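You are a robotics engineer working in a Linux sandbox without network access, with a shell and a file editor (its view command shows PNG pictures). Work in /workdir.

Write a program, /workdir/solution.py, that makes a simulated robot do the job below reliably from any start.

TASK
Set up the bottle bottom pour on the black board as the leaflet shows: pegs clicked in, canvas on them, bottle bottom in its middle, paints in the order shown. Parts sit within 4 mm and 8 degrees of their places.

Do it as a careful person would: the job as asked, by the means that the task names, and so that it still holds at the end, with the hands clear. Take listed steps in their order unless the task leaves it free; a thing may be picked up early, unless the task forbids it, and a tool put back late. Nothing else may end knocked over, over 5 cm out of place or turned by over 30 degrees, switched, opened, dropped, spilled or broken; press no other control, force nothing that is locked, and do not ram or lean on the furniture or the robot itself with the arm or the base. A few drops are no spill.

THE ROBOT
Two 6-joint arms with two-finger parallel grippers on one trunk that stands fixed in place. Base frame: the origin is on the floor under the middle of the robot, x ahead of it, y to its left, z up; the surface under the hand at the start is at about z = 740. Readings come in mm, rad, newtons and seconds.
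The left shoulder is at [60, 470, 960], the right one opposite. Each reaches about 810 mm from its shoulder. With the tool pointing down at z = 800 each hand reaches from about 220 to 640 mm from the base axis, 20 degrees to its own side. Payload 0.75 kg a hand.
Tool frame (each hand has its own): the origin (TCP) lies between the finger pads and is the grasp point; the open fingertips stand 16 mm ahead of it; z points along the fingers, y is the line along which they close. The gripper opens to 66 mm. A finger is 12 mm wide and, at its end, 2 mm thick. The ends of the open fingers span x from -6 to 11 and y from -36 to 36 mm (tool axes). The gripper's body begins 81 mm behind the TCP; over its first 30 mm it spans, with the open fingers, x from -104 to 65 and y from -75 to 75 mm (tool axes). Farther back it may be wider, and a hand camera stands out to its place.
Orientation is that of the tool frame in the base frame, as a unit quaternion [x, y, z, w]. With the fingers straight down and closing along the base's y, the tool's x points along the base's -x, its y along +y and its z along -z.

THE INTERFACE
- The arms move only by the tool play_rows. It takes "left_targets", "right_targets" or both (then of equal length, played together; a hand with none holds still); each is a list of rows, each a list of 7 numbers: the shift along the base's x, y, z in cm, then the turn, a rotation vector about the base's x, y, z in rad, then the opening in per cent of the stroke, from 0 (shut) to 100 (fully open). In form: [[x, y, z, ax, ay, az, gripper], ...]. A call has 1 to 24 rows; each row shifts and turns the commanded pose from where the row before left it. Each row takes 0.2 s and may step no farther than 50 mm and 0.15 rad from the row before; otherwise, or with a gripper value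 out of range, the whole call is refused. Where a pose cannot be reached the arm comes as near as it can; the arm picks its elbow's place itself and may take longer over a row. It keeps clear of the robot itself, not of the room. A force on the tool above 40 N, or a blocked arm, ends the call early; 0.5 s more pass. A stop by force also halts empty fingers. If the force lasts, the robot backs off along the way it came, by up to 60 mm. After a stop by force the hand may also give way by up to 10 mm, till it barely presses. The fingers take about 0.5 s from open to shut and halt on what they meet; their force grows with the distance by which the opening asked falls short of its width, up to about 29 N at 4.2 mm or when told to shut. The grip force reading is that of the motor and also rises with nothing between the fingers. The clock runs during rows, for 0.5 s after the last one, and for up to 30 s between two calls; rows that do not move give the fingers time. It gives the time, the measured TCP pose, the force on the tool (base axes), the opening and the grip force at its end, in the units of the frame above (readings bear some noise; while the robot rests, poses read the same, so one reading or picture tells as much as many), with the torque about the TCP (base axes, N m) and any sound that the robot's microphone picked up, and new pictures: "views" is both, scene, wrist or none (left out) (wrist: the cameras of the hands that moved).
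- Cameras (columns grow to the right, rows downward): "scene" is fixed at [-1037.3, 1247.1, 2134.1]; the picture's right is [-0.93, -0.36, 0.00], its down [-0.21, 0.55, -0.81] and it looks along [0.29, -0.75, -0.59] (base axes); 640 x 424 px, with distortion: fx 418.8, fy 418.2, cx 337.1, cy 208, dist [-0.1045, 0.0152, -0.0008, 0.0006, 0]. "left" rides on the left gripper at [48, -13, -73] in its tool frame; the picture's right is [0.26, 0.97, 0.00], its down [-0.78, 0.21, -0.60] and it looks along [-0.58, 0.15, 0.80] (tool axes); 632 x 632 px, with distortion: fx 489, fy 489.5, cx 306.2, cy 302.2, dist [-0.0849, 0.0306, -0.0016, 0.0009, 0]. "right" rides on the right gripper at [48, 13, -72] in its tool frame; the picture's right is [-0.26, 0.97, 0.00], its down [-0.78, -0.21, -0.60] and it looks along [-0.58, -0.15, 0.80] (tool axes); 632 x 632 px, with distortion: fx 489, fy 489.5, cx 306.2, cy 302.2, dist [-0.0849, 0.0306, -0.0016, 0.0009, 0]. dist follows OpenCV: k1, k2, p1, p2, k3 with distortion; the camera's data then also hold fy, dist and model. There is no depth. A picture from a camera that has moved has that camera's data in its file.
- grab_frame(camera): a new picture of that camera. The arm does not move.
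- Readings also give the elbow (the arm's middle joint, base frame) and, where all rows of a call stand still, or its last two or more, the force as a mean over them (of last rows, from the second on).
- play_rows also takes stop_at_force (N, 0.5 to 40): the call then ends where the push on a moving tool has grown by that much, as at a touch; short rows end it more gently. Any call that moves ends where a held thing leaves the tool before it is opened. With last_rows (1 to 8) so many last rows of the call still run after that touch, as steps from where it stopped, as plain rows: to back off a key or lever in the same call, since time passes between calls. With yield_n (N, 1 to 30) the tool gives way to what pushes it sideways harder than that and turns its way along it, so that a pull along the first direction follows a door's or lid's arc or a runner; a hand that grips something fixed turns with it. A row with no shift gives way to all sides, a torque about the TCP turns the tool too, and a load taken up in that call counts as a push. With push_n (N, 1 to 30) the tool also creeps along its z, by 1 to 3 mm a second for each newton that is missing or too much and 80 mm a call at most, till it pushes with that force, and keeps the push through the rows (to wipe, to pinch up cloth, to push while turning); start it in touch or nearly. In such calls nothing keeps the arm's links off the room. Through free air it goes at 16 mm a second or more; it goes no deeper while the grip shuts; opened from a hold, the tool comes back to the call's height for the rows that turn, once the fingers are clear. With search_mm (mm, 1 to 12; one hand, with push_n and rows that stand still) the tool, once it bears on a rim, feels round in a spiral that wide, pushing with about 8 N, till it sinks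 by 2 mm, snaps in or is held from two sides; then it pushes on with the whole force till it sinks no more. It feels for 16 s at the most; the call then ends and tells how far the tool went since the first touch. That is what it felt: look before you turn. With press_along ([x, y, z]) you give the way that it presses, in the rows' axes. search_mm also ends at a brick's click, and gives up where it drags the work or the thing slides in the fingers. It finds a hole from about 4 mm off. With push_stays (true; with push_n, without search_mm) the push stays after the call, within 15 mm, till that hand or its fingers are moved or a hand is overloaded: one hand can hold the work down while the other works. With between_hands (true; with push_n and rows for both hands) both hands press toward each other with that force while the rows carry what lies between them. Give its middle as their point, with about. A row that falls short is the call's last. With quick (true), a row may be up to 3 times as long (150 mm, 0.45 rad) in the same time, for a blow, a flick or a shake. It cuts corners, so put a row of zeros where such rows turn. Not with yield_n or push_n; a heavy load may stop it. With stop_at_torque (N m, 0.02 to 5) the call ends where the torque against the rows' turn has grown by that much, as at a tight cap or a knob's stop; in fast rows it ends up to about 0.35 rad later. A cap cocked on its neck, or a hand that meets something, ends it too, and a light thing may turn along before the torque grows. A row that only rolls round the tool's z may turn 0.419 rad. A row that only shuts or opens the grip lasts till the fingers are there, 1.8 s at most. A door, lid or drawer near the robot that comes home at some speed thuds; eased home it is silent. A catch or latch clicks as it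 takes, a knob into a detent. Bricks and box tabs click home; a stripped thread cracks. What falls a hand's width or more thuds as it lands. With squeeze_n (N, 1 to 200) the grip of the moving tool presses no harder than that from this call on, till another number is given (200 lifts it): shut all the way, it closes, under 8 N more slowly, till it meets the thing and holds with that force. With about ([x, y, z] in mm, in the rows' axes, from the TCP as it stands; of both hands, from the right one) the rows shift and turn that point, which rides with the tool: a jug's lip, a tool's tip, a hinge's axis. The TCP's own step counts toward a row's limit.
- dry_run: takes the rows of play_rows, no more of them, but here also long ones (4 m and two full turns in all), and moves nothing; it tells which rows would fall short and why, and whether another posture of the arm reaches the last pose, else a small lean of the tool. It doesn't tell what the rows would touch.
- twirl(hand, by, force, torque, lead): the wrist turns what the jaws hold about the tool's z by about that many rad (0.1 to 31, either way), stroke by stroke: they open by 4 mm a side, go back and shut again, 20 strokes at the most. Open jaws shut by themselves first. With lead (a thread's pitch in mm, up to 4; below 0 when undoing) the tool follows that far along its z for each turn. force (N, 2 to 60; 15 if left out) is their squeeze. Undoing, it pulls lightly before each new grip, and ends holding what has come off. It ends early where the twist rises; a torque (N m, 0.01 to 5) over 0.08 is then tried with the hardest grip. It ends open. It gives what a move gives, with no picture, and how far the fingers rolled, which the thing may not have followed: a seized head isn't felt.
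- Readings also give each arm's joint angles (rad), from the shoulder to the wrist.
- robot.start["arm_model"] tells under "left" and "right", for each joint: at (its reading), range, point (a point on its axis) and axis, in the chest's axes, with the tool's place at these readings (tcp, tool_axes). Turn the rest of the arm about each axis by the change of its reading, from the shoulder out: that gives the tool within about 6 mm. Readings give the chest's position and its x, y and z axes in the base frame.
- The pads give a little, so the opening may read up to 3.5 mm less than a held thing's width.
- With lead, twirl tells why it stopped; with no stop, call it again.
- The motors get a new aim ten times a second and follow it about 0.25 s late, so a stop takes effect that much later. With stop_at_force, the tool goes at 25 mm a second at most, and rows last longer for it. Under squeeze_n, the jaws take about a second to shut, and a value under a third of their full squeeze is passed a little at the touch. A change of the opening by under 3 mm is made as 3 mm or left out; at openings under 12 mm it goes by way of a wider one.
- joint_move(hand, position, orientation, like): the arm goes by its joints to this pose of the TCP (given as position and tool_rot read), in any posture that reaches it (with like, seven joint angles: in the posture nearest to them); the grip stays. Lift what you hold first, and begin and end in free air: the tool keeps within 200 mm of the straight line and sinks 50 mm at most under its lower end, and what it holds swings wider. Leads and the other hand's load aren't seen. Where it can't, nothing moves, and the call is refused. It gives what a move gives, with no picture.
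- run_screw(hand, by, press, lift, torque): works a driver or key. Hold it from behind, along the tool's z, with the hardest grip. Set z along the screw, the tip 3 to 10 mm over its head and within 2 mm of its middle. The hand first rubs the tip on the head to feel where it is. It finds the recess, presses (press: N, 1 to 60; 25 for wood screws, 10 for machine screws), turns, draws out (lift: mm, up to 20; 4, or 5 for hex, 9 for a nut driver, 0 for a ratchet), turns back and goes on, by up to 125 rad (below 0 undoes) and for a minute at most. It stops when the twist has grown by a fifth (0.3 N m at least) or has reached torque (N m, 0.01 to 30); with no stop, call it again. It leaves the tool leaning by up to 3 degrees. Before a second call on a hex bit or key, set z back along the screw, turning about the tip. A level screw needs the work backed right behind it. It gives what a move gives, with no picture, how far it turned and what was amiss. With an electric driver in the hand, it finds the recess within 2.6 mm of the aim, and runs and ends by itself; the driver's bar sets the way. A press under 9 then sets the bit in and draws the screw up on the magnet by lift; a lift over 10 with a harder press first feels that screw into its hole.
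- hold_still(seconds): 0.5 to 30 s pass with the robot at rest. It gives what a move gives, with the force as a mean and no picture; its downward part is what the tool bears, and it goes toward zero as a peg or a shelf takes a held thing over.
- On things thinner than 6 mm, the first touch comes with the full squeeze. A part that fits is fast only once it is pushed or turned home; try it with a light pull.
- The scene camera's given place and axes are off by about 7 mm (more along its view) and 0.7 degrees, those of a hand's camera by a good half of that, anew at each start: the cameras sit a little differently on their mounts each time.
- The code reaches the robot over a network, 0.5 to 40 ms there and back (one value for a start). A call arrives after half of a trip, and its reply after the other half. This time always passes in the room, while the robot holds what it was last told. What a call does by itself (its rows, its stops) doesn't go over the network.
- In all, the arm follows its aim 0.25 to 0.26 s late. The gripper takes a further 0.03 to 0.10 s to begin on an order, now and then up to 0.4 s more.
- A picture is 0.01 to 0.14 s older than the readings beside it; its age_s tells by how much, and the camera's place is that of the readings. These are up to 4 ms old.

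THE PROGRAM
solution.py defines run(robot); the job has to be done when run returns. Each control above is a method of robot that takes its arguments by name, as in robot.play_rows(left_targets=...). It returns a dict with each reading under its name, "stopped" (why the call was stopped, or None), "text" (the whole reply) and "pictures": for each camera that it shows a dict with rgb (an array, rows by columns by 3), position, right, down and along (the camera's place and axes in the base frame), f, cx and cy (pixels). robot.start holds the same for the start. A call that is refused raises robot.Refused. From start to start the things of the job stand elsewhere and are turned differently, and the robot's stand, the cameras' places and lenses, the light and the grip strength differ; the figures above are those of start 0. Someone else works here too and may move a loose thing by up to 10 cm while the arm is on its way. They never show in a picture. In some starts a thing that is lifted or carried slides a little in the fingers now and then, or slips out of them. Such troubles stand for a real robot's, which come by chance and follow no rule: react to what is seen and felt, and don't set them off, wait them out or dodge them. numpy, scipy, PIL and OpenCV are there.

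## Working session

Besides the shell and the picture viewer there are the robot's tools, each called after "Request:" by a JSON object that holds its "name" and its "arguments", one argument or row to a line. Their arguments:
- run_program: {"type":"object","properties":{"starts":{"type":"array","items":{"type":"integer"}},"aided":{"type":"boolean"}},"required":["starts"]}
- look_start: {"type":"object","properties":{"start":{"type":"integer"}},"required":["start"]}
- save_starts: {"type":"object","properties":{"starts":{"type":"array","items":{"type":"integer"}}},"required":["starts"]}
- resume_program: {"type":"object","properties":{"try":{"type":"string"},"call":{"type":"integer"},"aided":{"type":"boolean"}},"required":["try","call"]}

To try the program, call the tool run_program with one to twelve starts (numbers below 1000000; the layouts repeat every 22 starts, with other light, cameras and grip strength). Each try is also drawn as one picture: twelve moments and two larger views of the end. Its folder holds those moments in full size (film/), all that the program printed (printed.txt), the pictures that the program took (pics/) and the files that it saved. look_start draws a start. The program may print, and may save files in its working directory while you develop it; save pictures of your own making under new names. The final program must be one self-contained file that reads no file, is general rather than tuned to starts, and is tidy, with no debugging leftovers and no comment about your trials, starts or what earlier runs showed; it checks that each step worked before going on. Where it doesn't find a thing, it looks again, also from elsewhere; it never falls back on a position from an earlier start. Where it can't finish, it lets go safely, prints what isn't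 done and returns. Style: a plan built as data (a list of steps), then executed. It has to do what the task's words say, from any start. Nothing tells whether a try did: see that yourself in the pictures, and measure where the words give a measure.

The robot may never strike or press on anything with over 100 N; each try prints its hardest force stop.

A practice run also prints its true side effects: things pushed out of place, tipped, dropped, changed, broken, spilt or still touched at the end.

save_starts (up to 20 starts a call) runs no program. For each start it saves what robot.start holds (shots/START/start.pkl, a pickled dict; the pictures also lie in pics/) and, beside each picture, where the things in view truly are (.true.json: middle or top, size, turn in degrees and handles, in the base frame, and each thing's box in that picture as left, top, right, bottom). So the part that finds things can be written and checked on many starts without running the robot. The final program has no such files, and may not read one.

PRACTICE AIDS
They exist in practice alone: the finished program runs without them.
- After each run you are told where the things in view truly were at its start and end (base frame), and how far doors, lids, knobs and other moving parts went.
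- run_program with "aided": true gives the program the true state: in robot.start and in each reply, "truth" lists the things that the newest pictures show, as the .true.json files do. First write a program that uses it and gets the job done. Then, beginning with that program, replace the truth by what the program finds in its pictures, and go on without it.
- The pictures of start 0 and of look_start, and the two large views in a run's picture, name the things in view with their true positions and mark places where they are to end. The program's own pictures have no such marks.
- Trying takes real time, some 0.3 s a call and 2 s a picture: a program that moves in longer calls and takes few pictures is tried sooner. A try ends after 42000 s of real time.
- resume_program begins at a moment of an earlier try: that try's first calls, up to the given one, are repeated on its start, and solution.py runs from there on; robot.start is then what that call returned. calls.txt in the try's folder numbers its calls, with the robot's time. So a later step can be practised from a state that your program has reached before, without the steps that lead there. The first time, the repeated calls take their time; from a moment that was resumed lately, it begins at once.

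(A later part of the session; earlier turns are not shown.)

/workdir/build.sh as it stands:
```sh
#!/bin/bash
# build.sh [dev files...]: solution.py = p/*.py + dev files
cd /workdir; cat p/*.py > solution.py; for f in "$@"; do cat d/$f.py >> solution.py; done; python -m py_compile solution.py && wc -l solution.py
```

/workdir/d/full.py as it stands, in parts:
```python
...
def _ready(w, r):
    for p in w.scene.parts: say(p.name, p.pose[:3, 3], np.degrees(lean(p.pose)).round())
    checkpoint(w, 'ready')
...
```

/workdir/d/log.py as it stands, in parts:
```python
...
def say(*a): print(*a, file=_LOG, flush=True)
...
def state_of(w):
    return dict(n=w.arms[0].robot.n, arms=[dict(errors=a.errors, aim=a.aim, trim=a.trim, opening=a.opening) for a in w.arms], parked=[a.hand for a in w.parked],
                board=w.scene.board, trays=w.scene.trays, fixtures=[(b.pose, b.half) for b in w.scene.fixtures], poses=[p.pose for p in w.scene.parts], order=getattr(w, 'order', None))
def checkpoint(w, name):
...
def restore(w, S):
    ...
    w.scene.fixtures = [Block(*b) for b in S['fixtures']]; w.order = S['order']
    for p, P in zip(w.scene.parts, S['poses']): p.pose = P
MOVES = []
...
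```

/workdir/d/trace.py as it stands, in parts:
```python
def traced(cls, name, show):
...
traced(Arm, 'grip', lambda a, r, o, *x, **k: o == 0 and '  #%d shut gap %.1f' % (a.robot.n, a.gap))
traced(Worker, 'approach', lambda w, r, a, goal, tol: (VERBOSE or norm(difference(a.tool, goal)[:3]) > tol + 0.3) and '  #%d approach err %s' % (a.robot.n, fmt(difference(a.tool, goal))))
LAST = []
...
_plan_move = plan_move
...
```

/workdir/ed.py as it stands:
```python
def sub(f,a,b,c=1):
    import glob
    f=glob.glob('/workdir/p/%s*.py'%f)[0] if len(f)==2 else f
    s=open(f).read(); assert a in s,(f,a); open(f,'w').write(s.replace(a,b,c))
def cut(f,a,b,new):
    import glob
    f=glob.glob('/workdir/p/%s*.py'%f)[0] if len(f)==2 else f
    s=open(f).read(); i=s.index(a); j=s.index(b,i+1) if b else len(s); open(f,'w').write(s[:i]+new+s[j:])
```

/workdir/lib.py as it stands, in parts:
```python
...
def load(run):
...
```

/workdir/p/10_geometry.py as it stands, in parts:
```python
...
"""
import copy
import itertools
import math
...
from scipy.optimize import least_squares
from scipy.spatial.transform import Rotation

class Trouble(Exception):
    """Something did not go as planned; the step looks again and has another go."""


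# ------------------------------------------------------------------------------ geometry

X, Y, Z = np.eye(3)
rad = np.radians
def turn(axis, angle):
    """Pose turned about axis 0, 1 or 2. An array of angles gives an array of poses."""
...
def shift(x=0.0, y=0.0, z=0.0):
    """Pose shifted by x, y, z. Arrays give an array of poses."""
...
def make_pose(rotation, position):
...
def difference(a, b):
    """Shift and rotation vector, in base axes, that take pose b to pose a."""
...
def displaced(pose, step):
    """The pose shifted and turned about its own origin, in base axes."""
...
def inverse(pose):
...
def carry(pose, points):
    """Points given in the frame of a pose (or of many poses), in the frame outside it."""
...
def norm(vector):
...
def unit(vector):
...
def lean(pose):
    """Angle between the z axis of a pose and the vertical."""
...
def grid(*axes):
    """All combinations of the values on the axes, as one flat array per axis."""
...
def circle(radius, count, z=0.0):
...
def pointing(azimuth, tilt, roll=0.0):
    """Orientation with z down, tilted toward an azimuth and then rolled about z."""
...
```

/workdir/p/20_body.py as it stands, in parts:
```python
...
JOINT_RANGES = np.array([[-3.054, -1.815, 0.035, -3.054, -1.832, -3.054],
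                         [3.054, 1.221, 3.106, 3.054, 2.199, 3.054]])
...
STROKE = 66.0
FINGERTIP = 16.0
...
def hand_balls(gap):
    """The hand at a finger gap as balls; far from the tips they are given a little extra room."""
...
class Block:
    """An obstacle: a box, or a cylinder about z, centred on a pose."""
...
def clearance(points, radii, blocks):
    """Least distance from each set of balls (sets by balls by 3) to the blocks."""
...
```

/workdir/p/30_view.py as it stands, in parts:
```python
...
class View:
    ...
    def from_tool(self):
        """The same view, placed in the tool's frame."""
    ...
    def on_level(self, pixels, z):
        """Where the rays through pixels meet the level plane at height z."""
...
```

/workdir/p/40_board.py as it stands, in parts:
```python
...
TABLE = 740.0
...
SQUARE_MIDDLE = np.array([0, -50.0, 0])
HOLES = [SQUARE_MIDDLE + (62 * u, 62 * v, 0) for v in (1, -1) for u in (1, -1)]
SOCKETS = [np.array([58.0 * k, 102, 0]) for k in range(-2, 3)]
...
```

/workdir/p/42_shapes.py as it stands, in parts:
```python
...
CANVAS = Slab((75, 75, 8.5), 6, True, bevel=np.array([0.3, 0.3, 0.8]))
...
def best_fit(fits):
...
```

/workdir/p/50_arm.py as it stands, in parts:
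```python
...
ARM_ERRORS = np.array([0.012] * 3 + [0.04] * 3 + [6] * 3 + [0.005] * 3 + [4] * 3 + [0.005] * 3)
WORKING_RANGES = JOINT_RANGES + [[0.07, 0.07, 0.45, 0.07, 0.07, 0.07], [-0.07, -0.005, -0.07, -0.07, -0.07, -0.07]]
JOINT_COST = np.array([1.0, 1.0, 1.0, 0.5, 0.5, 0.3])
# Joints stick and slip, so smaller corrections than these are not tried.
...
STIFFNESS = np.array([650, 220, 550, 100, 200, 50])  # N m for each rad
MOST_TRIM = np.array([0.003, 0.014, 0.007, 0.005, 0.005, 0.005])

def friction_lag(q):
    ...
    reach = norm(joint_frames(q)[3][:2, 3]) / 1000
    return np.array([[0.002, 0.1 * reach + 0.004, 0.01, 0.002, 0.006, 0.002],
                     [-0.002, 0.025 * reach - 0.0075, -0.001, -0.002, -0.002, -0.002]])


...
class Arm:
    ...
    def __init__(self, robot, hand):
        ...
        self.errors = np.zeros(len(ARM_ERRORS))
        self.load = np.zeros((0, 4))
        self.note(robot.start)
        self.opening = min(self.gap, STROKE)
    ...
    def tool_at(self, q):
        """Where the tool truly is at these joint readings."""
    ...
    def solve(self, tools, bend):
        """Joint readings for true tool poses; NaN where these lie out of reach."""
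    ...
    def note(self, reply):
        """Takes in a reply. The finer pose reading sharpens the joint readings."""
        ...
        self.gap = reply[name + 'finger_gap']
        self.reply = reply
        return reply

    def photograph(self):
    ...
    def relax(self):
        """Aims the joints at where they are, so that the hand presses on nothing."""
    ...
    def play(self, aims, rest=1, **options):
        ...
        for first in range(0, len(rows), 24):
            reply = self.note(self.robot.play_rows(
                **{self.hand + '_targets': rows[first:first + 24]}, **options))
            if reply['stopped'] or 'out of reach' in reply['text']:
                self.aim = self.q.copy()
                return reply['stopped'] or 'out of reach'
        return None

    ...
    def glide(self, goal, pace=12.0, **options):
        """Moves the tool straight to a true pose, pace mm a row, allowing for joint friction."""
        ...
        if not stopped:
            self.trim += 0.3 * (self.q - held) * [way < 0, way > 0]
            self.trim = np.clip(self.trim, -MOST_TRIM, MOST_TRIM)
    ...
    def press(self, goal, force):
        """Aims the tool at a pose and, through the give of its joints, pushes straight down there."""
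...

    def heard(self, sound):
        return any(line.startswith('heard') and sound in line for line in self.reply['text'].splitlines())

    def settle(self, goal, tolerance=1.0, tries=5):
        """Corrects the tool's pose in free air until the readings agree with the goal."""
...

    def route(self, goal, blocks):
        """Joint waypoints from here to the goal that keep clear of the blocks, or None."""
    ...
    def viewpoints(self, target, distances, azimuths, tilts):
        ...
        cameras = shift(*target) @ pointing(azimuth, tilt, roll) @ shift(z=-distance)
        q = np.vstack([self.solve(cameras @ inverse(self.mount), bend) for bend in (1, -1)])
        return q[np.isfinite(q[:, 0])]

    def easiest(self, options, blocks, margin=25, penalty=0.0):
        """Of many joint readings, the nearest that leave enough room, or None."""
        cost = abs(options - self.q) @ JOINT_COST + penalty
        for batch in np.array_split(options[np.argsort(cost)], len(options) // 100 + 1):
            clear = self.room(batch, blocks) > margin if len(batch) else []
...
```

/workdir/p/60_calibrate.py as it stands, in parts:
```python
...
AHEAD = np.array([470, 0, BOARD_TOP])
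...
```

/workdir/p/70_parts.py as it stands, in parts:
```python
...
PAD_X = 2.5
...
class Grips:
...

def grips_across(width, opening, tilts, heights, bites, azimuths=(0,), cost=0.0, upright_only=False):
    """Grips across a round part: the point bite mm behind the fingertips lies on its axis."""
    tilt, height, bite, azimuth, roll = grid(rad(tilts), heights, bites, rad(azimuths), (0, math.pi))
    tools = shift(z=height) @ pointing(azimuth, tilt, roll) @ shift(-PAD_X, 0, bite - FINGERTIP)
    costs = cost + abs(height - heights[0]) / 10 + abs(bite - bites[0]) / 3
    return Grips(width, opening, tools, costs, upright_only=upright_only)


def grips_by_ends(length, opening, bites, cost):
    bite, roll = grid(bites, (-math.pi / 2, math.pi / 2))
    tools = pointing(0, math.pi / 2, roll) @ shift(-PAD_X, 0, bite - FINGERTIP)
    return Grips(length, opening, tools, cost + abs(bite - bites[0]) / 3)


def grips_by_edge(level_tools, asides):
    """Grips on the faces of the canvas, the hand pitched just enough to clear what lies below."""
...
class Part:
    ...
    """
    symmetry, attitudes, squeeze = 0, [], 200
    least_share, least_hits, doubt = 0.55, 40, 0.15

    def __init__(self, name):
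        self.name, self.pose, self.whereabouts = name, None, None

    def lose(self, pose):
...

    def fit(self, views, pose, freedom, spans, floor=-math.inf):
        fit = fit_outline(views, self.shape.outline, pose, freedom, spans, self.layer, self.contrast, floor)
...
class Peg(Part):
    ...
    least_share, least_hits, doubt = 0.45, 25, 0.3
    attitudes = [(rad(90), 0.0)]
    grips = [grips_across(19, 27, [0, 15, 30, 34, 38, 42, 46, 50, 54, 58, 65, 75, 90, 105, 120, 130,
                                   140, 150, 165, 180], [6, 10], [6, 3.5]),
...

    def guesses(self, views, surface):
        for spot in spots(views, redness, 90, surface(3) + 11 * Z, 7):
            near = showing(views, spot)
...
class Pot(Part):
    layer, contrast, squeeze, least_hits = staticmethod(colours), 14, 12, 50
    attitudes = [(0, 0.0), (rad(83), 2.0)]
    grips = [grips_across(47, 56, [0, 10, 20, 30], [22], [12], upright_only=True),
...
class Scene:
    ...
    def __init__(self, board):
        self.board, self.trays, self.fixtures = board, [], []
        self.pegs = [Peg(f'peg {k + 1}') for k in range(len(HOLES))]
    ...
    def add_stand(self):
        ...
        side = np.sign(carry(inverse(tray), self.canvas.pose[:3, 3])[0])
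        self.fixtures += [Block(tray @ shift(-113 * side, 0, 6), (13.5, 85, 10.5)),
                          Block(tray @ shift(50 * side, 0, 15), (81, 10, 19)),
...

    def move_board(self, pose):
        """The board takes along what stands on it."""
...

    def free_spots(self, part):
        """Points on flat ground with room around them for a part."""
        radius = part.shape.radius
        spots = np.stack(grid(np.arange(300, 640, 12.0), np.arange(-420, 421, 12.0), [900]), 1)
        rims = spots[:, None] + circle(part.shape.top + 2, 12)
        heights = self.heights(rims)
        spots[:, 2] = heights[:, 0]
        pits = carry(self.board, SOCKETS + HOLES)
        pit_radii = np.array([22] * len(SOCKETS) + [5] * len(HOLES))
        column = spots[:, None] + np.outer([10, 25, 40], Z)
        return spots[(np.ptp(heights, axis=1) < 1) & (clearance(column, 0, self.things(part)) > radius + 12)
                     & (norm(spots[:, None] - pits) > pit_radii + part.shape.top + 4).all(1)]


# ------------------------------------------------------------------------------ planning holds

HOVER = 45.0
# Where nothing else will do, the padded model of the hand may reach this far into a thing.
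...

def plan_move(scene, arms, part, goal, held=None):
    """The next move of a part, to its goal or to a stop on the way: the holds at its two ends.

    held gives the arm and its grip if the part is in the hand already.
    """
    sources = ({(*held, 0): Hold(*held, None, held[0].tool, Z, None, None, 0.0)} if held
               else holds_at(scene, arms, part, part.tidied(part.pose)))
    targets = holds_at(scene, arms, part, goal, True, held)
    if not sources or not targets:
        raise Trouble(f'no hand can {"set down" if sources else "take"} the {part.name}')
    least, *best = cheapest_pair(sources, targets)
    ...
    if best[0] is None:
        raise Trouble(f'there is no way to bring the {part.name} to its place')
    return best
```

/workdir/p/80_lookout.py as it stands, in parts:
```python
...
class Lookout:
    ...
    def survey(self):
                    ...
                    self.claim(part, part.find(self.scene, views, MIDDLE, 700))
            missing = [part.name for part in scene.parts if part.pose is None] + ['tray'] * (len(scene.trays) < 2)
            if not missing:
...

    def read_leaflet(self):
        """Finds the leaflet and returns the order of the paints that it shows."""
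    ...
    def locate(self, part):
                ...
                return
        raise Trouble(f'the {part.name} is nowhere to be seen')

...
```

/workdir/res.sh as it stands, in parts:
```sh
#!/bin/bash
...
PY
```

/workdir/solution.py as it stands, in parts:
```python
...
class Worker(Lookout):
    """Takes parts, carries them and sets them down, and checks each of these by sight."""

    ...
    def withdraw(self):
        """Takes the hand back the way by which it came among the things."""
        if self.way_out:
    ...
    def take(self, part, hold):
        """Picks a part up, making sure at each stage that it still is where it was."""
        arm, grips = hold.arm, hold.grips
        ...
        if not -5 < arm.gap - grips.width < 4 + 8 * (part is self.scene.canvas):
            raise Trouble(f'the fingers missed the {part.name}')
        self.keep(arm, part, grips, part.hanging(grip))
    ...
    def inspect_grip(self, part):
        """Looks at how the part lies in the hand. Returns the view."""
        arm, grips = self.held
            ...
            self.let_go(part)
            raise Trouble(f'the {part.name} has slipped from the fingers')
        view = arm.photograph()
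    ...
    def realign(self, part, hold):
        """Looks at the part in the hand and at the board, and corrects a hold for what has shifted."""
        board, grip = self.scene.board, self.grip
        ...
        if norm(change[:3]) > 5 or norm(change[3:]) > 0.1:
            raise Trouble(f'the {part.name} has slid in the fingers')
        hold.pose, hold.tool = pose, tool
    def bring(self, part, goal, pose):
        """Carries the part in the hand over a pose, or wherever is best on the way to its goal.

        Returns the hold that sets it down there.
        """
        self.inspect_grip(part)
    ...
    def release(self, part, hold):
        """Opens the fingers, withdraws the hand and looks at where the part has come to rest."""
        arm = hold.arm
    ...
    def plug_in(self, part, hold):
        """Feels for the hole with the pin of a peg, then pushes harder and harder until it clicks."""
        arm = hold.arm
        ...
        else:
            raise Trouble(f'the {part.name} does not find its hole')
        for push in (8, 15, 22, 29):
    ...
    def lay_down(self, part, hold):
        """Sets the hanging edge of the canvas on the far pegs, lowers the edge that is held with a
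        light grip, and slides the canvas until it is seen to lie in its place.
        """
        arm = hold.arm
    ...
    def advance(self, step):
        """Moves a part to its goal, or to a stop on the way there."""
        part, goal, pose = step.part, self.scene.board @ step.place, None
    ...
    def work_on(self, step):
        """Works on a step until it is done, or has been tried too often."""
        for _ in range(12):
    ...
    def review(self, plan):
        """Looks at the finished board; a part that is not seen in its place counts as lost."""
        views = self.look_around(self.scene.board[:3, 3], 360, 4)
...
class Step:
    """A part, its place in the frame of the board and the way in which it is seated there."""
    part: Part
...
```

```bash
cd /workdir && cp -r p p_bak1 && python - <<'E'
from ed import *
# arm
sub('50','''WORKING_RANGES = JOINT_RANGES + [[0.07, 0.07, 0.45, 0.07, 0.07, 0.07], [-0.07, -0.005, -0.07, -0.07, -0.07, -0.07]]''',
'''WORKING_RANGES = JOINT_RANGES + [[0.07, 0.07, 0.45, 0.07, 0.07, 0.07],
                                 [-0.07, -0.005, -0.07, -0.07, -0.07, -0.07]]''')
sub('50','MOST_TRIM = np.array([0.003, 0.014, 0.007, 0.005, 0.005, 0.005])','MOST_TRIM = np.array([0.002, 0.005, 0.003, 0.003, 0.003, 0.003])')
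sub('50','0.1 * reach + 0.004, 0.01','0.093 * reach + 0.003, 0.011')
sub('50','0.025 * reach - 0.0075','0.025 * reach - 0.006')
sub('50','self.trim += 0.3 *','self.trim += 0.2 *')
sub('50','''        self.load = np.zeros((0, 4))
        self.note''','''        self.load, self.sounds = np.zeros((0, 4)), ''
        self.note''')
sub('50','''        self.reply = reply
        return reply''','''        self.sounds += str(reply.get('heard', ''))
        self.reply = reply
        return reply''')
cut('50','    def heard(self','    def settle','')
sub('50','''            reply = self.note(self.robot.play_rows(
                **{self.hand + '_targets': rows[first:first + 24]}, **options))
''','''            try:
                reply = self.note(self.robot.play_rows(
                    **{self.hand + '_targets': rows[first:first + 24]}, **options))
            except self.robot.Refused as refusal:
                reply = {'stopped': str(refusal)}
''')
# parts
cut('70','def grips_across','def grips_by_ends','''def grips_across(width, opening, tilts, heights, bites, azimuths=(0,), cost=0.0, upright_only=False):
    """Grips across a round part: the point bite mm behind the fingertips lies on its axis.

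    Seen end-on, a part without marks on its top shows nothing of how it slides; such grips cost more.
    """
    tilt, height, bite, azimuth, roll = grid(rad(tilts), heights, bites, rad(azimuths), (0, math.pi))
    tools = shift(z=height) @ pointing(azimuth, tilt, roll) @ shift(-PAD_X, 0, bite - FINGERTIP)
    costs = cost + abs(height - heights[0]) / 10 + abs(bite - bites[0]) / 3
    if len(azimuths) == 1:
        sight = np.arccos(abs(tools[:, 2, :3] @ unit(np.array([45, 0, -82]))))
        costs += 22 * np.clip(rad(28) - sight, 0, None)
    return Grips(width, opening, tools, costs, upright_only=upright_only)


''')
sub('70','''    def fit(self, views, pose''','''    def seated(self, goal, slack):
        distance, angle = self.miss(goal)
        return distance < self.tolerance + slack and angle < rad(5 + slack)

    def fit(self, views, pose''')
sub('70','''    symmetry, attitudes, squeeze = 0, [], 200
''','''    symmetry, attitudes, squeeze, tolerance = 0, [], 200, 2.3
''')
sub('70','''    attitudes = [(rad(90), 0.0)]
''','''    attitudes, clicked = [(rad(90), 0.0)], False
''')
sub('70','''    def guesses(self, views, surface):
        for spot in spots(views, redness''','''    def seated(self, goal, slack):
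        return self.clicked and self.miss(goal)[0] < 6

    def guesses(self, views, surface):
        for spot in spots(views, redness''')
sub('70','''    layer, contrast, squeeze, least_hits = staticmethod(colours), 14, 12, 50
''','''    layer, contrast, squeeze, least_hits, tolerance = staticmethod(colours), 14, 12, 50, 3.6
''')
cut('70','    def free_spots','\n\n# ------------------------------------------------------------------------------ planning','''    def free_spots(self, part):
        """Points on flat ground, well within the area that the boards span, with room for a part."""
        corners = np.vstack([carry(block.pose, np.stack(grid([-1, 1], [-1, 1], [0]), 1) * block.half)
                             for block in self.grounds()[1:]])
        spots = np.stack(grid(np.arange(280, 700, 12.0), np.arange(-420, 421, 12.0), [1]), 1)
        spots = spots[(spots @ ConvexHull(corners[:, :2]).equations.T).max(1) < -35]
        heights = self.heights(spots[:, None] + circle(part.shape.top + 2, 12))
        spots[:, 2] = heights[:, 0]
        pits = carry(self.board, SOCKETS + HOLES)
        pit_radii = np.array([22] * len(SOCKETS) + [5] * len(HOLES))
        room = clearance(spots[:, None] + np.outer([10, 25, 40], Z), 0, self.things(part))
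        return spots[(np.ptp(heights, axis=1) < 1) & (room > part.shape.radius + 12)
                     & (norm(spots[:, None] - pits) > pit_radii + part.shape.top + 4).all(1)]
''')
sub('10','from scipy.spatial.transform','from scipy.spatial import ConvexHull\nfrom scipy.spatial.transform')
sub('70','''def plan_move(scene, arms, part, goal, held=None):
    """The next move of a part, to its goal or to a stop on the way: the holds at its two ends.

    held gives the arm and its grip if the part is in the hand already.
    """''','''def plan_move(scene, arms, part, goal, held=None, regrip=False):
    """The next move of a part, to its goal or to a stop on the way: the holds at its two ends.

    held gives the arm and its grip if the part is in the hand already; regrip asks for a new one.
    """''')
sub('70','targets = holds_at(scene, arms, part, goal, True, held)','targets = holds_at(scene, arms, part, goal, True, None if regrip and part.attitudes else held)')
E
python t3.py
```

```text
t0 |p L1:1,1 R0:1,1|p L0:1,0|p L0:0,2|p L1:1,1 L0:0,0|c L0:2,3|b R0:0,1|n R2:0,3|w R1:0,0|t R0:0,0|g R0:0,0|y R0:0,0 35s
23 |p L0:1,1 L0:0,1|p L0:1,0|p L0:1,1|p L0:0,0|c L0:3,3|b R0:0,2|n R0:0,0 L1:0,0|w R0:0,0 L1:1,2|t R1:1,0 L1:1,4|g R1:1,2|y R1:0,1 41s
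24 |p L1:3,1 L0:0,1|p L1:1,1 L0:1,1|p L0:2,1 L0:0,1|p L0:1,1|c L0:2,3|b R0:0,1|n R1:0,1|w R1:0,0|t R0:0,0|g R0:0,0|y R2:0,0 R2:0,1 40s
25 |p L1:5,1 L0:0,1|p L0:2,1|p L0:1,1|p L3:3,2 L0:1,0|c L0:2,3|b R0:0,1|n R2:0,0 L2:0,0|w R0:0,1|t R0:0,0|g R0:0,0|y R0:0,0 39s
26 |p L0:0,0 R0:2,1|p L0:3,1|p L0:3,1|p L0:2,1 L0:0,0|c L0:2,3|b R0:0,2|n R2:0,1 L2:0,1|w R1:0,1|t R2:0,0 R2:0,1|g R2:0,0 R2:2,1|y R0:0,0 39s
27 |p L0:1,1|p L0:2,0|p L0:1,0 R0:1,0|p L1:1,1 R0:1,0|c L0:2,3|b R0:0,1|n R0:0,0|w R0:0,0|t R0:0,0|g R1:0,1|y R1:0,3 35s
28 |p L0:2,0 L0:1,1|p L0:0,0 L0:0,0|p L1:1,1 L0:1,0|p L0:0,0|c L0:2,3|b R0:0,2|n R2:1,0 L0:0,0|w R0:0,0 L0:0,0|t R0:0,0 L1:0,1|g R1:1,1|y R2:0,1 46s
29 |p L0:0,0 L0:1,1|p L1:3,1 L0:0,0|p L0:2,1|p L0:1,1|c L0:2,3|b R0:0,2|n R2:0,0 L0:0,0|w R0:0,0 L0:0,0|t R2:1,3|g R0:0,0|y R2:1,0 R2:0,0 40s
30 |p L0:2,0 L0:0,0|p L0:2,1|p L1:1,1 L0:0,0|p L0:0,0 L0:0,0|c L0:2,3|b R0:0,2|n R2:1,1 L0:0,0|w R0:0,0 L0:0,0|t R1:1,2|g R1:1,1|y R1:0,0 43s
31 |p L1:3,1 L0:0,0|p L0:1,0|p L0:0,1 L0:0,0|p L0:1,0|c L0:2,3|b R0:0,2|n R2:0,1 L2:0,1|w R2:0,1 L0:0,0|t R1:0,0|g R0:0,0|y R0:0,0 42s
32 |p L3:2,2 L0:0,0|p L0:2,0|p L0:0,0|p L1:2,1 L0:0,0|c L0:2,3|b R0:0,2|n R0:0,0 L0:0,0|w R1:0,1|t R2:0,1|g R0:0,0|y R0:0,0 41s
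34 |p L0:2,1|p L0:0,0|p L0:1,0|p L1:1,1 L0:0,0|c L0:2,3|b R0:0,2|n R0:0,0 L0:0,0|w R1:0,1|t R1:0,0|g R0:0,0|y R2:1,0 R2:0,0 38s
35 |p L0:0,0 L0:1,1|p L0:2,1|p L0:2,0 R0:1,0|p L0:2,0|c L0:2,3|b R0:0,1|n R1:0,1|w R1:0,0|t R2:0,0|g R0:0,0|y R0:0,0 36s
36 |p L0:2,0|p L0:0,0 L0:0,0|p L0:1,0 R0:2,1|p L0:1,0|c L0:2,3|b R0:0,2|n R0:0,0 L0:0,0|w R2:0,0 L0:0,0|t R1:0,1|g R0:0,0|y R2:0,1 41s
37 |p L1:1,1 R0:0,0|p L0:1,0|p L0:0,1|p L0:1,1 L0:1,1|c L0:2,3|b R0:0,2|n R0:0,0 L1:0,1|w R1:0,2|t R1:0,0|g R0:0,0|y R0:0,0 42s
38 |p L0:0,0|p L0:1,1 L0:0,2|p L3:2,3 R0:0,0|p L0:3,1 R0:0,0|c L0:2,3|b R0:0,2|n R0:0,0|w R0:0,0|t R0:0,0|g R0:0,0|y R2:1,1 44s
39 |p L0:0,0 R0:0,0|p L0:0,0|p L1:1,1 L0:0,1|p L0:4,1|c L0:2,3|b R0:0,1|n R1:0,1|w R0:0,0|t R0:0,0|g R0:0,0|y R2:0,0 35s
41 |p L0:0,0 L0:0,3|p R0:2,1|p L0:1,1|p L0:1,0|c L0:2,3|b R0:0,2|n R1:0,0|w R2:0,0 R2:1,1|t R2:0,0|g R0:0,0|y R0:0,0 32s
42 |p L0:5,1|p L2:6,2 L0:1,0|p L2:3,2|p L0:1,0|c L0:3,3|b R0:0,2|n R1:1,2 L0:0,0|w R1:1,2 L1:0,2|t R2:0,0 L1:3,3|g R1:1,4|y R2:1,1 36s
43 |p L0:0,1|p L0:1,0|p L0:3,1|p L0:3,1|c L0:2,3|b R0:0,1|n R2:0,0 L2:0,1|w R0:0,1|t R2:0,0|g R0:0,0|y R0:0,0 29s
```

```bash
cd /workdir && python - <<'E'
from ed import *
sub('10','''    """Something did not go as planned; the step looks again and has another go."""
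''','''    """Something did not go as planned; the step looks again and has another go."""


class Stuck(Trouble):
    """A part cannot be seen or got at, as things lie."""
''')
sub('50','''    def route(self, goal''','''    def creep(self, goal):
        """Goes toward a pose a bit at a time. Tells whether it got there or was held back."""
        start = self.tool
        step = difference(goal, start)
        count = math.ceil(norm(step[:3]) / 9)
        for k in range(count):
            pose = displaced(start, step * (k + 1) / count)
            stopped = self.glide(pose, 4.5)
            behind = difference(pose, self.tool)[:3]
            if stopped or behind @ unit(step[:3]) > 5.5 or norm(behind) > 10:
                self.relax()
                return False
        return True

    def approach(self, goal, tolerance):
        if not self.creep(goal):
            raise Trouble(f'something is in the way of the {self.hand} hand')
        self.settle(goal, tolerance)

    def route(self, goal''')
sub('70','''raise Trouble(f'no hand can''','''raise Stuck(f'no hand can''')
sub('70','''raise Trouble(f'there is no way''','''raise Stuck(f'there is no way''')
sub('70','''        self.board, self.trays, self.fixtures = board, [], []''','''        self.board, self.stand, self.trays, self.fixtures = board, None, [], []''')
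cut('70','''        self.fixtures += [Block(tray @ shift(-113''','''    def move_board''','''        self.stand = tray @ shift(50 * side, 0, 15)
        self.fixtures += [Block(self.stand, (81, 10, 19)), Block(self.stand, (10, 81, 19)),
                          Block(tray @ shift(-113 * side, 0, 6), (13.5, 85, 10.5))]

''')
sub('70','''        self.name, self.pose, self.whereabouts = name, None, None''','''        self.name, self.pose, self.whereabouts = name, None, AHEAD''')
sub('80',"raise Trouble(f'the {part.name} is nowhere","raise Stuck(f'the {part.name} is nowhere")
cut('80','''            missing = [part.name''','''    def read_leaflet''','''            if len(scene.trays) == 2 and all(part.pose is not None for part in scene.parts):
                break
        if len(scene.trays) < 2 or scene.canvas.pose is None:
            raise Trouble('the wooden boards or the canvas are not to be seen')
        scene.add_stand()
        self.surveyed = True

''')
E
cat > p/85_worker.py <<'E'
# ------------------------------------------------------------------------------ handling

@dataclass
class Step:
    """A part, its place in the frame of the board and the way in which it is seated there."""
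    part: Part
    place: np.ndarray
    seat: callable
    slack: float = 0.0


class Worker(Lookout):
    """Takes parts, carries them and sets them down, and checks each of these by sight."""

    def __init__(self, robot):
        super().__init__(robot)
        self.carried = self.held = self.grip = self.way_out = None
        self.setbacks = 0

    # Taking and letting go.

    def withdraw(self):
        """Takes the hand back the way by which it came among the things."""
        if self.way_out:
            (arm, pose, opening), self.way_out = self.way_out, None
            if not self.held:
                arm.grip(opening)
            arm.glide(pose, 6)

    def take(self, part, hold):
        """Picks a part up, making sure at each stage that it still is where it was."""
        arm, grips = hold.arm, hold.grips
        self.go(arm, hold.hover)
        arm.grip(grips.opening)
        self.way_out = arm, arm.tool, grips.opening
        self.confirm(part, [arm.photograph()], hold.pose)
        for distance, tolerance in ((20, 2.0), (0, 1.3)):
            correction = part.pose @ inverse(hold.pose)
            arm.approach(shift(*hold.way * distance) @ correction @ hold.tool, tolerance)
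            self.confirm(part, [arm.photograph()], part.pose)
        grip = inverse(hold.pose) @ hold.tool
        grip = grip @ shift(*carry(inverse(part.pose @ grip), arm.tool[:3, 3]) * [1, 0, 1])
        arm.grip(0, part.squeeze)
        part.lose(part.pose)
        if not -5 < arm.gap - grips.width < 4 + 8 * (part is self.scene.canvas):
            raise Trouble(f'the fingers missed the {part.name}')
        self.keep(arm, part, grips, part.hanging(grip))
        self.way_out, self.setbacks = (arm, correction @ arm.tool_at(hold.lifted), grips.opening), 0
        self.withdraw()

    def keep(self, arm, part, grips, grip):
        self.carried, self.held, self.grip = part, (arm, part.keeping(grips, grip)), grip
        balls = part.shape.balls()
        arm.load = np.c_[carry(inverse(grip), balls[:, :3]), balls[:, 3]]

    def let_go(self):
        arm, grips = self.held
        self.carried.lose(arm.tool @ inverse(self.grip))
        self.held, arm.load = None, np.zeros((0, 4))
        arm.grip(grips.opening)

    def release(self, part, hold):
        """Opens the fingers, withdraws the hand and looks at where the part has come to rest."""
        arm, board = hold.arm, self.scene.board
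        self.let_go()
        self.way_out = arm, shift(*hold.way * HOVER) @ arm.tool, arm.opening
        self.withdraw()
        part.pose, self.board_state = hold.pose, 'known'
        try:
            views = self.look_around(hold.pose[:3, 3], 200 + part.shape.radius, 2)
        finally:
            part.lose(hold.pose)
        self.track_board(views, [part.shape.block(hold.pose)])
        self.confirm(part, views, self.scene.board @ inverse(board) @ hold.pose)

    # Carrying.

    def inspect_grip(self, part):
        """Looks at how the part lies in the hand. Returns the view."""
        arm, grips = self.held
        if arm.gap < grips.width - 8:
            self.let_go()
            raise Trouble(f'the {part.name} has slipped from the fingers')
        view = arm.photograph()
        pivot, close = shift(PAD_X, 0, FINGERTIP - 6), [view.from_tool()]
        poses = pivot @ turn(1, rad([0, -15, 15, -30, 30, -50, 50])) @ inverse(pivot) @ inverse(self.grip)
        steady = part.fit(close, poses[0], [0.6, 0.5, 0.6, 0.02, 0.015, 0.02], (2, 1.2, 1))
        slid = best_fit(part.fit(close, pose, [4, 0.7, 4, 0.03, 0.25, 0.03], (7, 5, 3, 2, 1, 1))
                        for pose in poses)
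        fit = slid if slid.score > steady.score + 0.1 else steady
        if fit.share > 0.5 and fit.hits > 12:
            self.keep(arm, part, grips, inverse(part.spun_like(fit.pose, poses[0])))
        return view

    def realign(self, part, hold):
        """Looks at the part in the hand and at the board, and corrects a hold for what has shifted."""
        board, grip = self.scene.board, self.grip
        view = self.inspect_grip(part)
        self.track_board([view], [part.shape.block(view.tool @ inverse(self.grip))])
        pose = self.scene.board @ inverse(board) @ hold.pose
        tool = pose @ self.grip @ inverse(hold.pose @ grip) @ hold.tool
        change = difference(tool, hold.tool)
        if norm(change[:3]) > 5 or norm(change[3:]) > 0.1:
            raise Trouble(f'the {part.name} has slid in the fingers')
        hold.pose, hold.tool = pose, tool

    def bring(self, part, goal, pose):
        """Carries the part in the hand over a pose, or wherever is best on the way to its goal.

        Returns the hold that sets it down there.
        """
        self.inspect_grip(part)
        arm, grips = self.held
        holds = {} if pose is None else holds_with(self.scene, arm, part, pose, grips, True)
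        hold = next(iter(holds.values()), None)
        if hold is None or hold.cost > 5:
            _, hold = plan_move(self.scene, self.arms, part, goal, self.held, regrip=self.setbacks > 2)
        self.go(arm, hold.lifted)
        self.way_out = arm, arm.tool, grips.opening
        self.realign(part, hold)
        return hold

    # The ways to seat a part.

    def set_down(self, part, hold):
        hold.arm.approach(shift(z=18) @ hold.tool, 2.0)
        self.realign(part, hold)
        hold.arm.approach(hold.tool, 1.3)

    def set_aside(self, part, hold):
        """On open ground a part is down as soon as it bears on it."""
        if hold.arm.creep(shift(z=18) @ hold.tool):
            self.realign(part, hold)
            hold.arm.creep(shift(z=-1) @ hold.tool)

    def plug_in(self, part, hold):
        """Feels for the hole with the pin of a peg, then pushes harder and harder until it clicks."""
        arm = hold.arm
        arm.sounds = ''
        for offset in [0 * Z, 0 * Z, *circle(1.5, 5), *circle(3, 8)]:
            arm.approach(shift(*offset + 15 * Z) @ hold.tool, 2.0)
            self.realign(part, hold)
            arm.approach(shift(*offset + 13.5 * Z) @ hold.tool, 1.3)
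            arm.glide(shift(*offset + 5 * Z) @ hold.tool, 3)
            reached = difference(arm.tool, hold.tool)[:3]
            if reached[2] < 9.2:
                break
        else:
            raise Trouble(f'the {part.name} does not find its hole')
        for push in (8, 15, 22, 29):
            if 'snap' in arm.sounds or arm.press(shift(*reached[:2]) @ hold.tool, push):
                break
        arm.relax()
        part.clicked = 'snap' in arm.sounds

    def lay_down(self, part, hold):
        """Sets the hanging edge of the canvas on the far pegs, lowers the edge that is held with a
        light grip, and slides the canvas until it is seen to lie in its place.
        """
        arm = hold.arm
        pitch = math.asin(-hold.tool[2, 2])
        hinge = hold.pose @ shift(69.5, 0, CANVAS.bottom)
        tilted = hinge @ turn(1, pitch) @ inverse(hinge) @ hold.pose @ self.grip
        arm.approach(shift(z=10) @ tilted, 2.0)
        arm.approach(tilted, 2.0)
        arm.grip(0, 5)
        level = shift(z=3.5) @ hold.tool
        arm.approach(level, 2.0)
        for _ in range(5):
            fit = part.fit([arm.photograph()], hold.pose, [8, 8, 0.5, 0.02, 0.02, 0.1],
                           (12, 8, 5, 3, 2, 1.2, 1.2))
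            error = difference(fit.pose, hold.pose)
            if fit.share < 0.6 or norm(error[:2]) < 1.2 and abs(error[5]) < rad(3):
                break
            level = on_level(hold.pose, 0) @ inverse(on_level(fit.pose, 0)) @ make_pose(
                level[:3, :3], [*arm.tool[:2, 3], level[2, 3]])
            arm.approach(level, 2.0)

    # Making room.

    def push_canvas(self, side, distance):
        """Slides the canvas along the x axis of one of its poses, with the tips of the open fingers."""
        canvas, options = self.scene.canvas, []
        tools = side @ shift(-CANVAS.radius - 15) @ pointing(0, *grid(rad([15, 30, 45]), (0, math.pi))
                                                             ) @ shift(z=-FINGERTIP)
        ways = np.array([HOVER * Z, 0 * Z, side[:3, 0] * (distance + 11)])
        blocks = self.scene.grounds() + self.scene.things(canvas)
        for arm, tool, bend in itertools.product(self.arms, tools, (1, -1)):
            path = shift(*ways.T) @ tool
            q = arm.solve(path, bend)
            if np.isfinite(q).all() and arm.room(q, blocks, hand_balls(STROKE)).min() > 3:
                options.append((awkwardness(q).max(), arm, q, path))
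        if not options:
            raise Stuck('no hand can push the canvas')
        _, arm, q, (hover, behind, beyond) = min(options, key=lambda option: option[0])
        self.go(arm, q[0])
        arm.grip(STROKE)
        self.way_out = arm, hover, STROKE
        arm.approach(behind, 2.0)
        canvas.lose(shift(distance * side[0, 0], distance * side[1, 0]) @ side)
        arm.creep(beyond)
        self.way_out = arm, shift(*HOVER * Z - 10 * side[:3, 0]) @ arm.tool, STROKE
        self.withdraw()
        self.locate(canvas)

    def uncover(self, point):
        """Slides the canvas along its stand, away from a point near which a part may lie under it."""
        stand, pose = self.scene.stand[:3, 3], self.scene.canvas.pose
        if pose is not None and norm((pose[:3, 3] - stand)[:2]) < 30 and norm(point - stand) < 200:
            sides = pose @ turn(2, rad([0, 90, 180, 270]))
            side = sides[np.argmin(sides[:, :3, 0] @ (point - stand))]
            self.push_canvas(side, 55 - (pose[:3, 3] - stand) @ side[:3, 0])

    def clear_canvas(self):
        """Takes the bottle bottom off the canvas, if it stands there."""
        scene = self.scene
        if scene.dome.pose is not None and CANVAS.block(scene.canvas.pose).distance(scene.dome.pose[:3, 3]) < 20:
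            for pose, _ in stopovers(scene, scene.dome, self.arms):
                if norm(pose[:3, 3] - scene.canvas.pose[:3, 3]) > 180:
                    return self.work_on(Step(scene.dome, inverse(scene.board) @ pose, Worker.set_aside, 40))

    # Following the plan.

    def goal(self, step):
        """The place of a part. On the canvas it is halfway to where the canvas has its middle."""
        goal, canvas = self.scene.board @ step.place, self.scene.canvas.pose
        if step.part is self.scene.dome and canvas is not None and norm((canvas - goal)[:2, 3]) < 5:
            goal[:2, 3] += (canvas - goal)[:2, 3] / 2
        return goal

    def in_place(self, step):
        return step.part.pose is not None and step.part.seated(self.goal(step), step.slack)

    def advance(self, step):
        """Moves a part to its goal, or to a stop on the way there."""
        part, goal, pose = step.part, self.goal(step), None
        if not self.held:
            if part is self.scene.canvas:
                self.clear_canvas()
            source, target = plan_move(self.scene, self.arms, part, goal)
            self.take(part, source)
            pose = target.pose
        hold = self.bring(part, goal, pose)
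        arrived = norm(hold.pose[:3, 3] - goal[:3, 3]) < 6
        (step.seat if arrived else Worker.set_aside)(self, part, hold)
        self.release(part, hold)

    def work_on(self, step):
        """Works on a step until it is done, or has been tried too often."""
        part, stuck = step.part, 0
        for _ in range(16):
            try:
                self.withdraw()
                if self.board_state == 'lost':
                    self.locate_board()
                if part.pose is None and not self.held:
                    if stuck and part in self.scene.pegs:
                        self.uncover(part.whereabouts)
                    self.locate(part)
                if self.in_place(step):
                    return
                self.advance(step)
            except Trouble as trouble:
                report(trouble)
                self.setbacks += 1
                if isinstance(trouble, Stuck):
                    stuck += 1
                    self.start_afresh(part)
                if stuck > 3:
                    break
        raise Trouble(f'the {part.name} cannot be set in place')

    def start_afresh(self, part):
        """Lowers what the hand holds onto whatever lies below, and forgets where the part lies."""
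        if self.held:
            arm, grips = self.held
            start = arm.tool
            with contextlib.suppress(Trouble):
                arm.creep(shift(z=TABLE - carry(start, arm.load[:, :3])[:, 2].min()) @ start)
            self.let_go()
            self.way_out = arm, start, grips.opening
        elif part.pose is not None:
            part.lose(part.pose)

    def review(self, plan):
        """Looks at the finished board; a part that is not seen in its place counts as lost."""
        views = self.look_around(self.scene.board[:3, 3], 360, 4)
        self.track_board(views)
        for step in plan:
            if step.part not in self.scene.pegs:
                self.confirm(step.part, views, step.part.pose)

    def execute(self, plan):
        """Takes the steps in their order, and takes up again any that has come undone."""
        for _ in range(4):
            for step in plan:
                self.work_on(step)
                step.slack = 1.2
            try:
                self.review(plan)
            except Trouble as trouble:
                report(trouble)
            if self.board_state != 'lost' and all(map(self.in_place, plan)):
                return

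    def retire(self):
        """Lets go of anything still held and takes both hands clear."""
        with contextlib.suppress(Trouble):
            if self.held:
                self.start_afresh(self.carried)
            self.withdraw()
        for arm in self.arms:
            with contextlib.suppress(Trouble):
                self.park(arm)


E
cat > p/90_run.py <<'E'
# ------------------------------------------------------------------------------ the job

def make_plan(scene, paints):
    return [*(Step(peg, shift(*hole + 6.5 * Z), Worker.plug_in) for peg, hole in zip(scene.pegs, HOLES)),
            Step(scene.canvas, shift(*SQUARE_MIDDLE + 32.5 * Z), Worker.lay_down),
            Step(scene.dome, shift(*SQUARE_MIDDLE + 53.5 * Z), Worker.set_down),
            *(Step(scene.pots[paint], shift(*socket + 13 * Z), Worker.set_down)
              for paint, socket in zip(paints, SOCKETS))]


def report(trouble):
    print(f'Trying again: {trouble}.')


def persist(action):
    """Gives an action three tries."""
    for _ in range(2):
        try:
            return action()
        except Trouble as trouble:
            report(trouble)
    return action()


def run(robot):
    worker, plan = Worker(robot), []
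    try:
        persist(worker.calibrate)
        paints = persist(worker.read_leaflet)
        persist(worker.survey)
        plan = make_plan(worker.scene, paints)
        worker.execute(plan)
    except Trouble as trouble:
        print(f'Giving up: {trouble}.')
    worker.retire()
    undone = [step.part.name for step in plan if not worker.in_place(step)]
    if plan and not undone:
        print('The pour is set up.')
    else:
        print(f'Not in place: {", ".join(undone) or "all parts"}.')
E
python - <<'E'
from ed import *
sub('10','import copy\n','import contextlib\nimport copy\n')
sub('/workdir/d/trace.py',"traced(Worker, 'approach', lambda w, r, a, goal, tol:","traced(Arm, 'approach', lambda a, r, goal, tol:")
sub('/workdir/d/log.py',"trays=w.scene.trays,","trays=w.scene.trays, stand=w.scene.stand, clicked=[p.clicked for p in w.scene.pegs],")
sub('/workdir/d/log.py',"    for p, P in zip(w.scene.parts","    w.scene.stand = S.get('stand', S['fixtures'][2][0])\n    for p, c in zip(w.scene.pegs, S.get('clicked', [])): p.clicked = c\n    for p, P in zip(w.scene.parts")
sub('/workdir/d/trace.py',"def plan_move(scene, arms, part, goal, held=None):\n    a, b = _plan_move(scene, arms, part, goal, held)","def plan_move(scene, arms, part, goal, held=None, regrip=False):\n    a, b = _plan_move(scene, arms, part, goal, held, regrip)")
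sub('/workdir/d/full.py',"say(p.name, p.pose[:3, 3], np.degrees(lean(p.pose)).round())","say(p.name, p.pose is not None and (p.pose[:3, 3], np.degrees(lean(p.pose)).round()))")
E
grep -n "checkpoint\|^!!" runs/032_start46/dev.txt | head
```

```text
12:== checkpoint ready call 215
27:== checkpoint peg 1 call 274
53:== checkpoint peg 2 call 366
56:!! the peg 3 is not where it was thought to be
57:!! the peg 3 is nowhere to be seen
58:!! the peg 3 is nowhere to be seen
59:!! the peg 3 is nowhere to be seen
60:!! the peg 3 is nowhere to be seen
61:!! the peg 3 is nowhere to be seen
62:!! the peg 3 is nowhere to be seen
```

```bash
cd /workdir && python - <<'E'
from ed import *
cut('85','    def start_afresh','    def review','''    def start_afresh(self, part):
        """Puts down what the hand holds, on open ground if it can, and forgets where the part lies."""
        if self.held:
            arm, grips = self.held
            spots = self.scene.free_spots(part) if part.attitudes else np.zeros((0, 3))
            steps = (spots - carry(arm.tool, arm.load[:, :3]).mean(0)) * [1, 1, 0]
            above = arm.easiest(arm.solve(shift(*steps.T) @ arm.tool, np.sign(arm.q[4])), self.blocks(), 5)
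            with contextlib.suppress(Trouble):
                if above is not None:
                    self.go(arm, above)
                self.way_out = arm, arm.tool, grips.opening
                arm.creep(shift(z=TABLE - carry(arm.tool, arm.load[:, :3])[:, 2].min()) @ arm.tool)
            self.let_go()
        elif part.pose is not None:
            part.lose(part.pose)

''')
sub('50','''        cost = abs(options - self.q) @ JOINT_COST + penalty
''','''        options = options[np.isfinite(options[:, 0])]
        cost = abs(options - self.q) @ JOINT_COST
''')
sub('50','blocks, margin=25, penalty=0.0)','blocks, margin=25)')
sub('50','''        q = np.vstack([self.solve(cameras @ inverse(self.mount), bend) for bend in (1, -1)])
        return q[np.isfinite(q[:, 0])]''','''        return np.vstack([self.solve(cameras @ inverse(self.mount), bend) for bend in (1, -1)])''')
E
grep -n "penalty" p/*.py; sed -n 53,57p runs/032_start46/dev.txt; ./res.sh 032_start46 peg_2 trace full
```

```text
== checkpoint peg 2 call 366
 plan peg 3 left g35 tilt 2 cost 0.5 -> left g35 tilt 0 cost 0.6 [372.   0. 770.]
  v69 confirm FAIL [0.0 0.0 0.0 | 0.0 -0.0 0.0] 0/48
!! the peg 3 is not where it was thought to be
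!! the peg 3 is nowhere to be seen
call 366
```

Request:
{"name": "resume_program", "arguments": {
  "try": "032_start46",
  "call": 366,
  "aided": true
}}

```text
start 46: the program ran to its end; ended at 817 s after 271 calls; force stops 13, the hardest at 51 N; side effects: bp dome on the floor; picture: runs/033_start46/film.png
truly, at the start (base frame, mm): black pouring board middle [462.0, -64.0, 750.0], turned -88.0 degrees; small blank canvas middle [485.0, 267.0, 787.0], turned -85.0 degrees; small bottle bottom middle [303.0, -292.0, 762.0], turned -152.0 degrees; navy paint pot middle [339.0, -426.0, 775.0], turned 176.0 degrees; white paint pot middle [448.0, -300.0, 775.0], turned -90.0 degrees; turquoise paint pot middle [382.0, -260.0, 775.0], turned 4.0 degrees; green paint pot middle [521.0, -270.0, 775.0], turned -18.0 degrees; yellow paint pot middle [654.0, -455.0, 760.0], turned -68.0 degrees; red peg middle [527.0, 138.0, 749.0], turned -95.0 degrees; red peg middle [442.0, 367.0, 759.0], turned -58.0 degrees; red peg middle [354.0, 260.0, 759.0], turned 5.0 degrees; red peg middle [296.0, 250.0, 758.0], turned 21.0 degrees; paint pot board middle [448.0, -350.0, 744.0], turned -90.0 degrees; canvas board middle [435.0, 262.0, 759.0], turned -85.0 degrees
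truly, at the end (base frame, mm): black pouring board middle [331.0, -417.0, 772.0], turned -173.0 degrees; small blank canvas middle [485.0, 267.0, 787.0], turned -85.0 degrees; navy paint pot middle [294.0, -678.0, 775.0], turned 177.0 degrees; white paint pot middle [406.0, -598.0, 769.0], turned -165.0 degrees; turquoise paint pot middle [350.0, -570.0, 769.0], turned -14.0 degrees; green paint pot middle [462.0, -573.0, 770.0], turned -20.0 degrees; yellow paint pot middle [654.0, -455.0, 760.0], turned -68.0 degrees; red peg middle [442.0, 367.0, 759.0], turned -58.0 degrees; red peg middle [354.0, 260.0, 759.0], turned 5.0 degrees; red peg middle [393.0, -418.0, 795.0], turned 77.0 degrees; paint pot board middle [403.0, -613.0, 744.0], turned -92.0 degrees; canvas board middle [435.0, 262.0, 759.0], turned -85.0 degrees
Giving up: the peg 2 cannot be set in place.
Not in place: peg 2, peg 3, peg 4, canvas, bottle bottom, navy paint, white paint, turquoise paint, green paint, yellow paint.
```

```bash
cd /workdir && head -70 runs/033_start46/dev.txt | cut -c1-170
```

```text
 plan peg 1 right g19 tilt 3 cost 0.6 -> right g19 tilt 0 cost 0.0 GOAL
  v0 confirm  [0.9 -0.4 -0.1 | 0.5 -0.8 -0.0] 34/34
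  v1 confirm  [-0.1 0.3 -0.3 | -0.1 1.2 0.0] 29/30
  v2 confirm  [0.2 -0.2 -0.1 | -0.1 -0.4 -0.0] 25/26
  #384 shut gap 17.5
  v3 in hand [-0.2 0.0 0.3 | 0.6 -0.5 0.0] 18/19 (slid 18/19) gap 17.5
   #387 stopped (right hand): the force on the tool passed its limit at 40 N (the readings are from after the stop); the commanded pose is now the measured one stops so f
!! the right arm did not arrive: stopped (right hand): the force on the tool passed its limit at 40 N (the readings are from after the stop); the commanded pose is now th
  v4 in hand [-0.1 -0.0 0.1 | 0.3 -0.2 0.0] 18/19 (slid 18/19) gap 17.5
 plan peg 1 held -> right g19 tilt 1 cost 0.0 GOAL
   #389 stopped (right hand): the force on the tool passed its limit at 40 N (the readings are from after the stop); the commanded pose is now the measured one stops so f
!! the right arm did not arrive: stopped (right hand): the force on the tool passed its limit at 40 N (the readings are from after the stop); the commanded pose is now th
  v5 in hand [-0.0 -0.0 0.1 | 0.1 -0.1 -0.0] 18/19 (slid 18/19) gap 17.5
 plan peg 1 held -> right g19 tilt 1 cost 0.0 GOAL
   #391 stopped (right hand): the force on the tool passed its limit at 40 N (the readings are from after the stop); the commanded pose is now the measured one stops so f
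!! the right arm did not arrive: stopped (right hand): the force on the tool passed its limit at 40 N (the readings are from after the stop); the commanded pose is now th
  v6 in hand [-0.0 0.0 0.0 | 0.1 0.0 0.0] 18/19 (slid 18/19) gap 17.5
!! there is no way to bring the peg 1 to its place
   #393 None stops so far: 3, the hardest at 40 N
   #394 None stops so far: 3, the hardest at 40 N
   #395 None stops so far: 3, the hardest at 40 N
   #396 None stops so far: 3, the hardest at 40 N
   #397 None stops so far: 3, the hardest at 40 N
   #398 None stops so far: 3, the hardest at 40 N
   #399 None stops so far: 3, the hardest at 40 N
   #400 None stops so far: 3, the hardest at 40 N
   #401 None stops so far: 3, the hardest at 40 N
   #403 None stops so far: 3, the hardest at 40 N
   #404 None stops so far: 3, the hardest at 40 N
   #405 None stops so far: 3, the hardest at 40 N
  v8 located [ 459.3 -136.7  769.6] lean 4
 plan peg 1 right g19 tilt 4 cost 0.3 -> right g19 tilt 0 cost 0.0 GOAL
   #407 None stops so far: 3, the hardest at 40 N
   #408 None stops so far: 3, the hardest at 40 N
   #409 None stops so far: 3, the hardest at 40 N
  v9 confirm  [0.5 -0.5 -0.1 | -1.4 -1.2 0.1] 41/41
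   #411 None stops so far: 3, the hardest at 40 N
   #412 None stops so far: 3, the hardest at 40 N
   #413 None stops so far: 3, the hardest at 40 N
  v10 confirm  [0.1 -0.0 -0.1 | 0.2 -0.1 0.0] 39/39
   #415 None stops so far: 3, the hardest at 40 N
   #416 None stops so far: 3, the hardest at 40 N
   #417 None stops so far: 3, the hardest at 40 N
  v11 confirm  [-0.0 0.1 -0.1 | -0.6 -0.1 0.0] 37/37
   #419 None stops so far: 3, the hardest at 40 N
  #419 shut gap 17.5
   #420 None stops so far: 3, the hardest at 40 N
  v12 in hand [-0.3 0.1 0.4 | 0.8 -0.4 0.0] 18/19 (slid 19/19) gap 17.5
   #422 None stops so far: 3, the hardest at 40 N
   #423 None heard: pop|stops so far: 3, the hardest at 40 N
   #424 None stops so far: 3, the hardest at 40 N
  v13 in hand [-0.1 0.0 0.2 | 0.7 -0.3 0.0] 18/18 (slid 18/18) gap 17.5
  v13 board [0.5 1.1 0.0 | 0.0 0.0 0.1] 3/48
!! the black board is not where it was thought to be
   #426 None stops so far: 3, the hardest at 40 N
   #427 None stops so far: 3, the hardest at 40 N
   #428 None stops so far: 3, the hardest at 40 N
   #429 None stops so far: 3, the hardest at 40 N
   #430 None stops so far: 3, the hardest at 40 N
   #431 None stops so far: 3, the hardest at 40 N
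   #432 None stops so far: 3, the hardest at 40 N
   #433 None stops so far: 3, the hardest at 40 N
   #434 None stops so far: 3, the hardest at 40 N
   #436 None stops so far: 3, the hardest at 40 N
   #437 None stops so far: 3, the hardest at 40 N
   #438 None stops so far: 3, the hardest at 40 N
   #439 None stops so far: 3, the hardest at 40 N
   #441 None stops so far: 3, the hardest at 40 N
   #442 None stops so far: 3, the hardest at 40 N
   #443 None stops so far: 3, the hardest at 40 N
```

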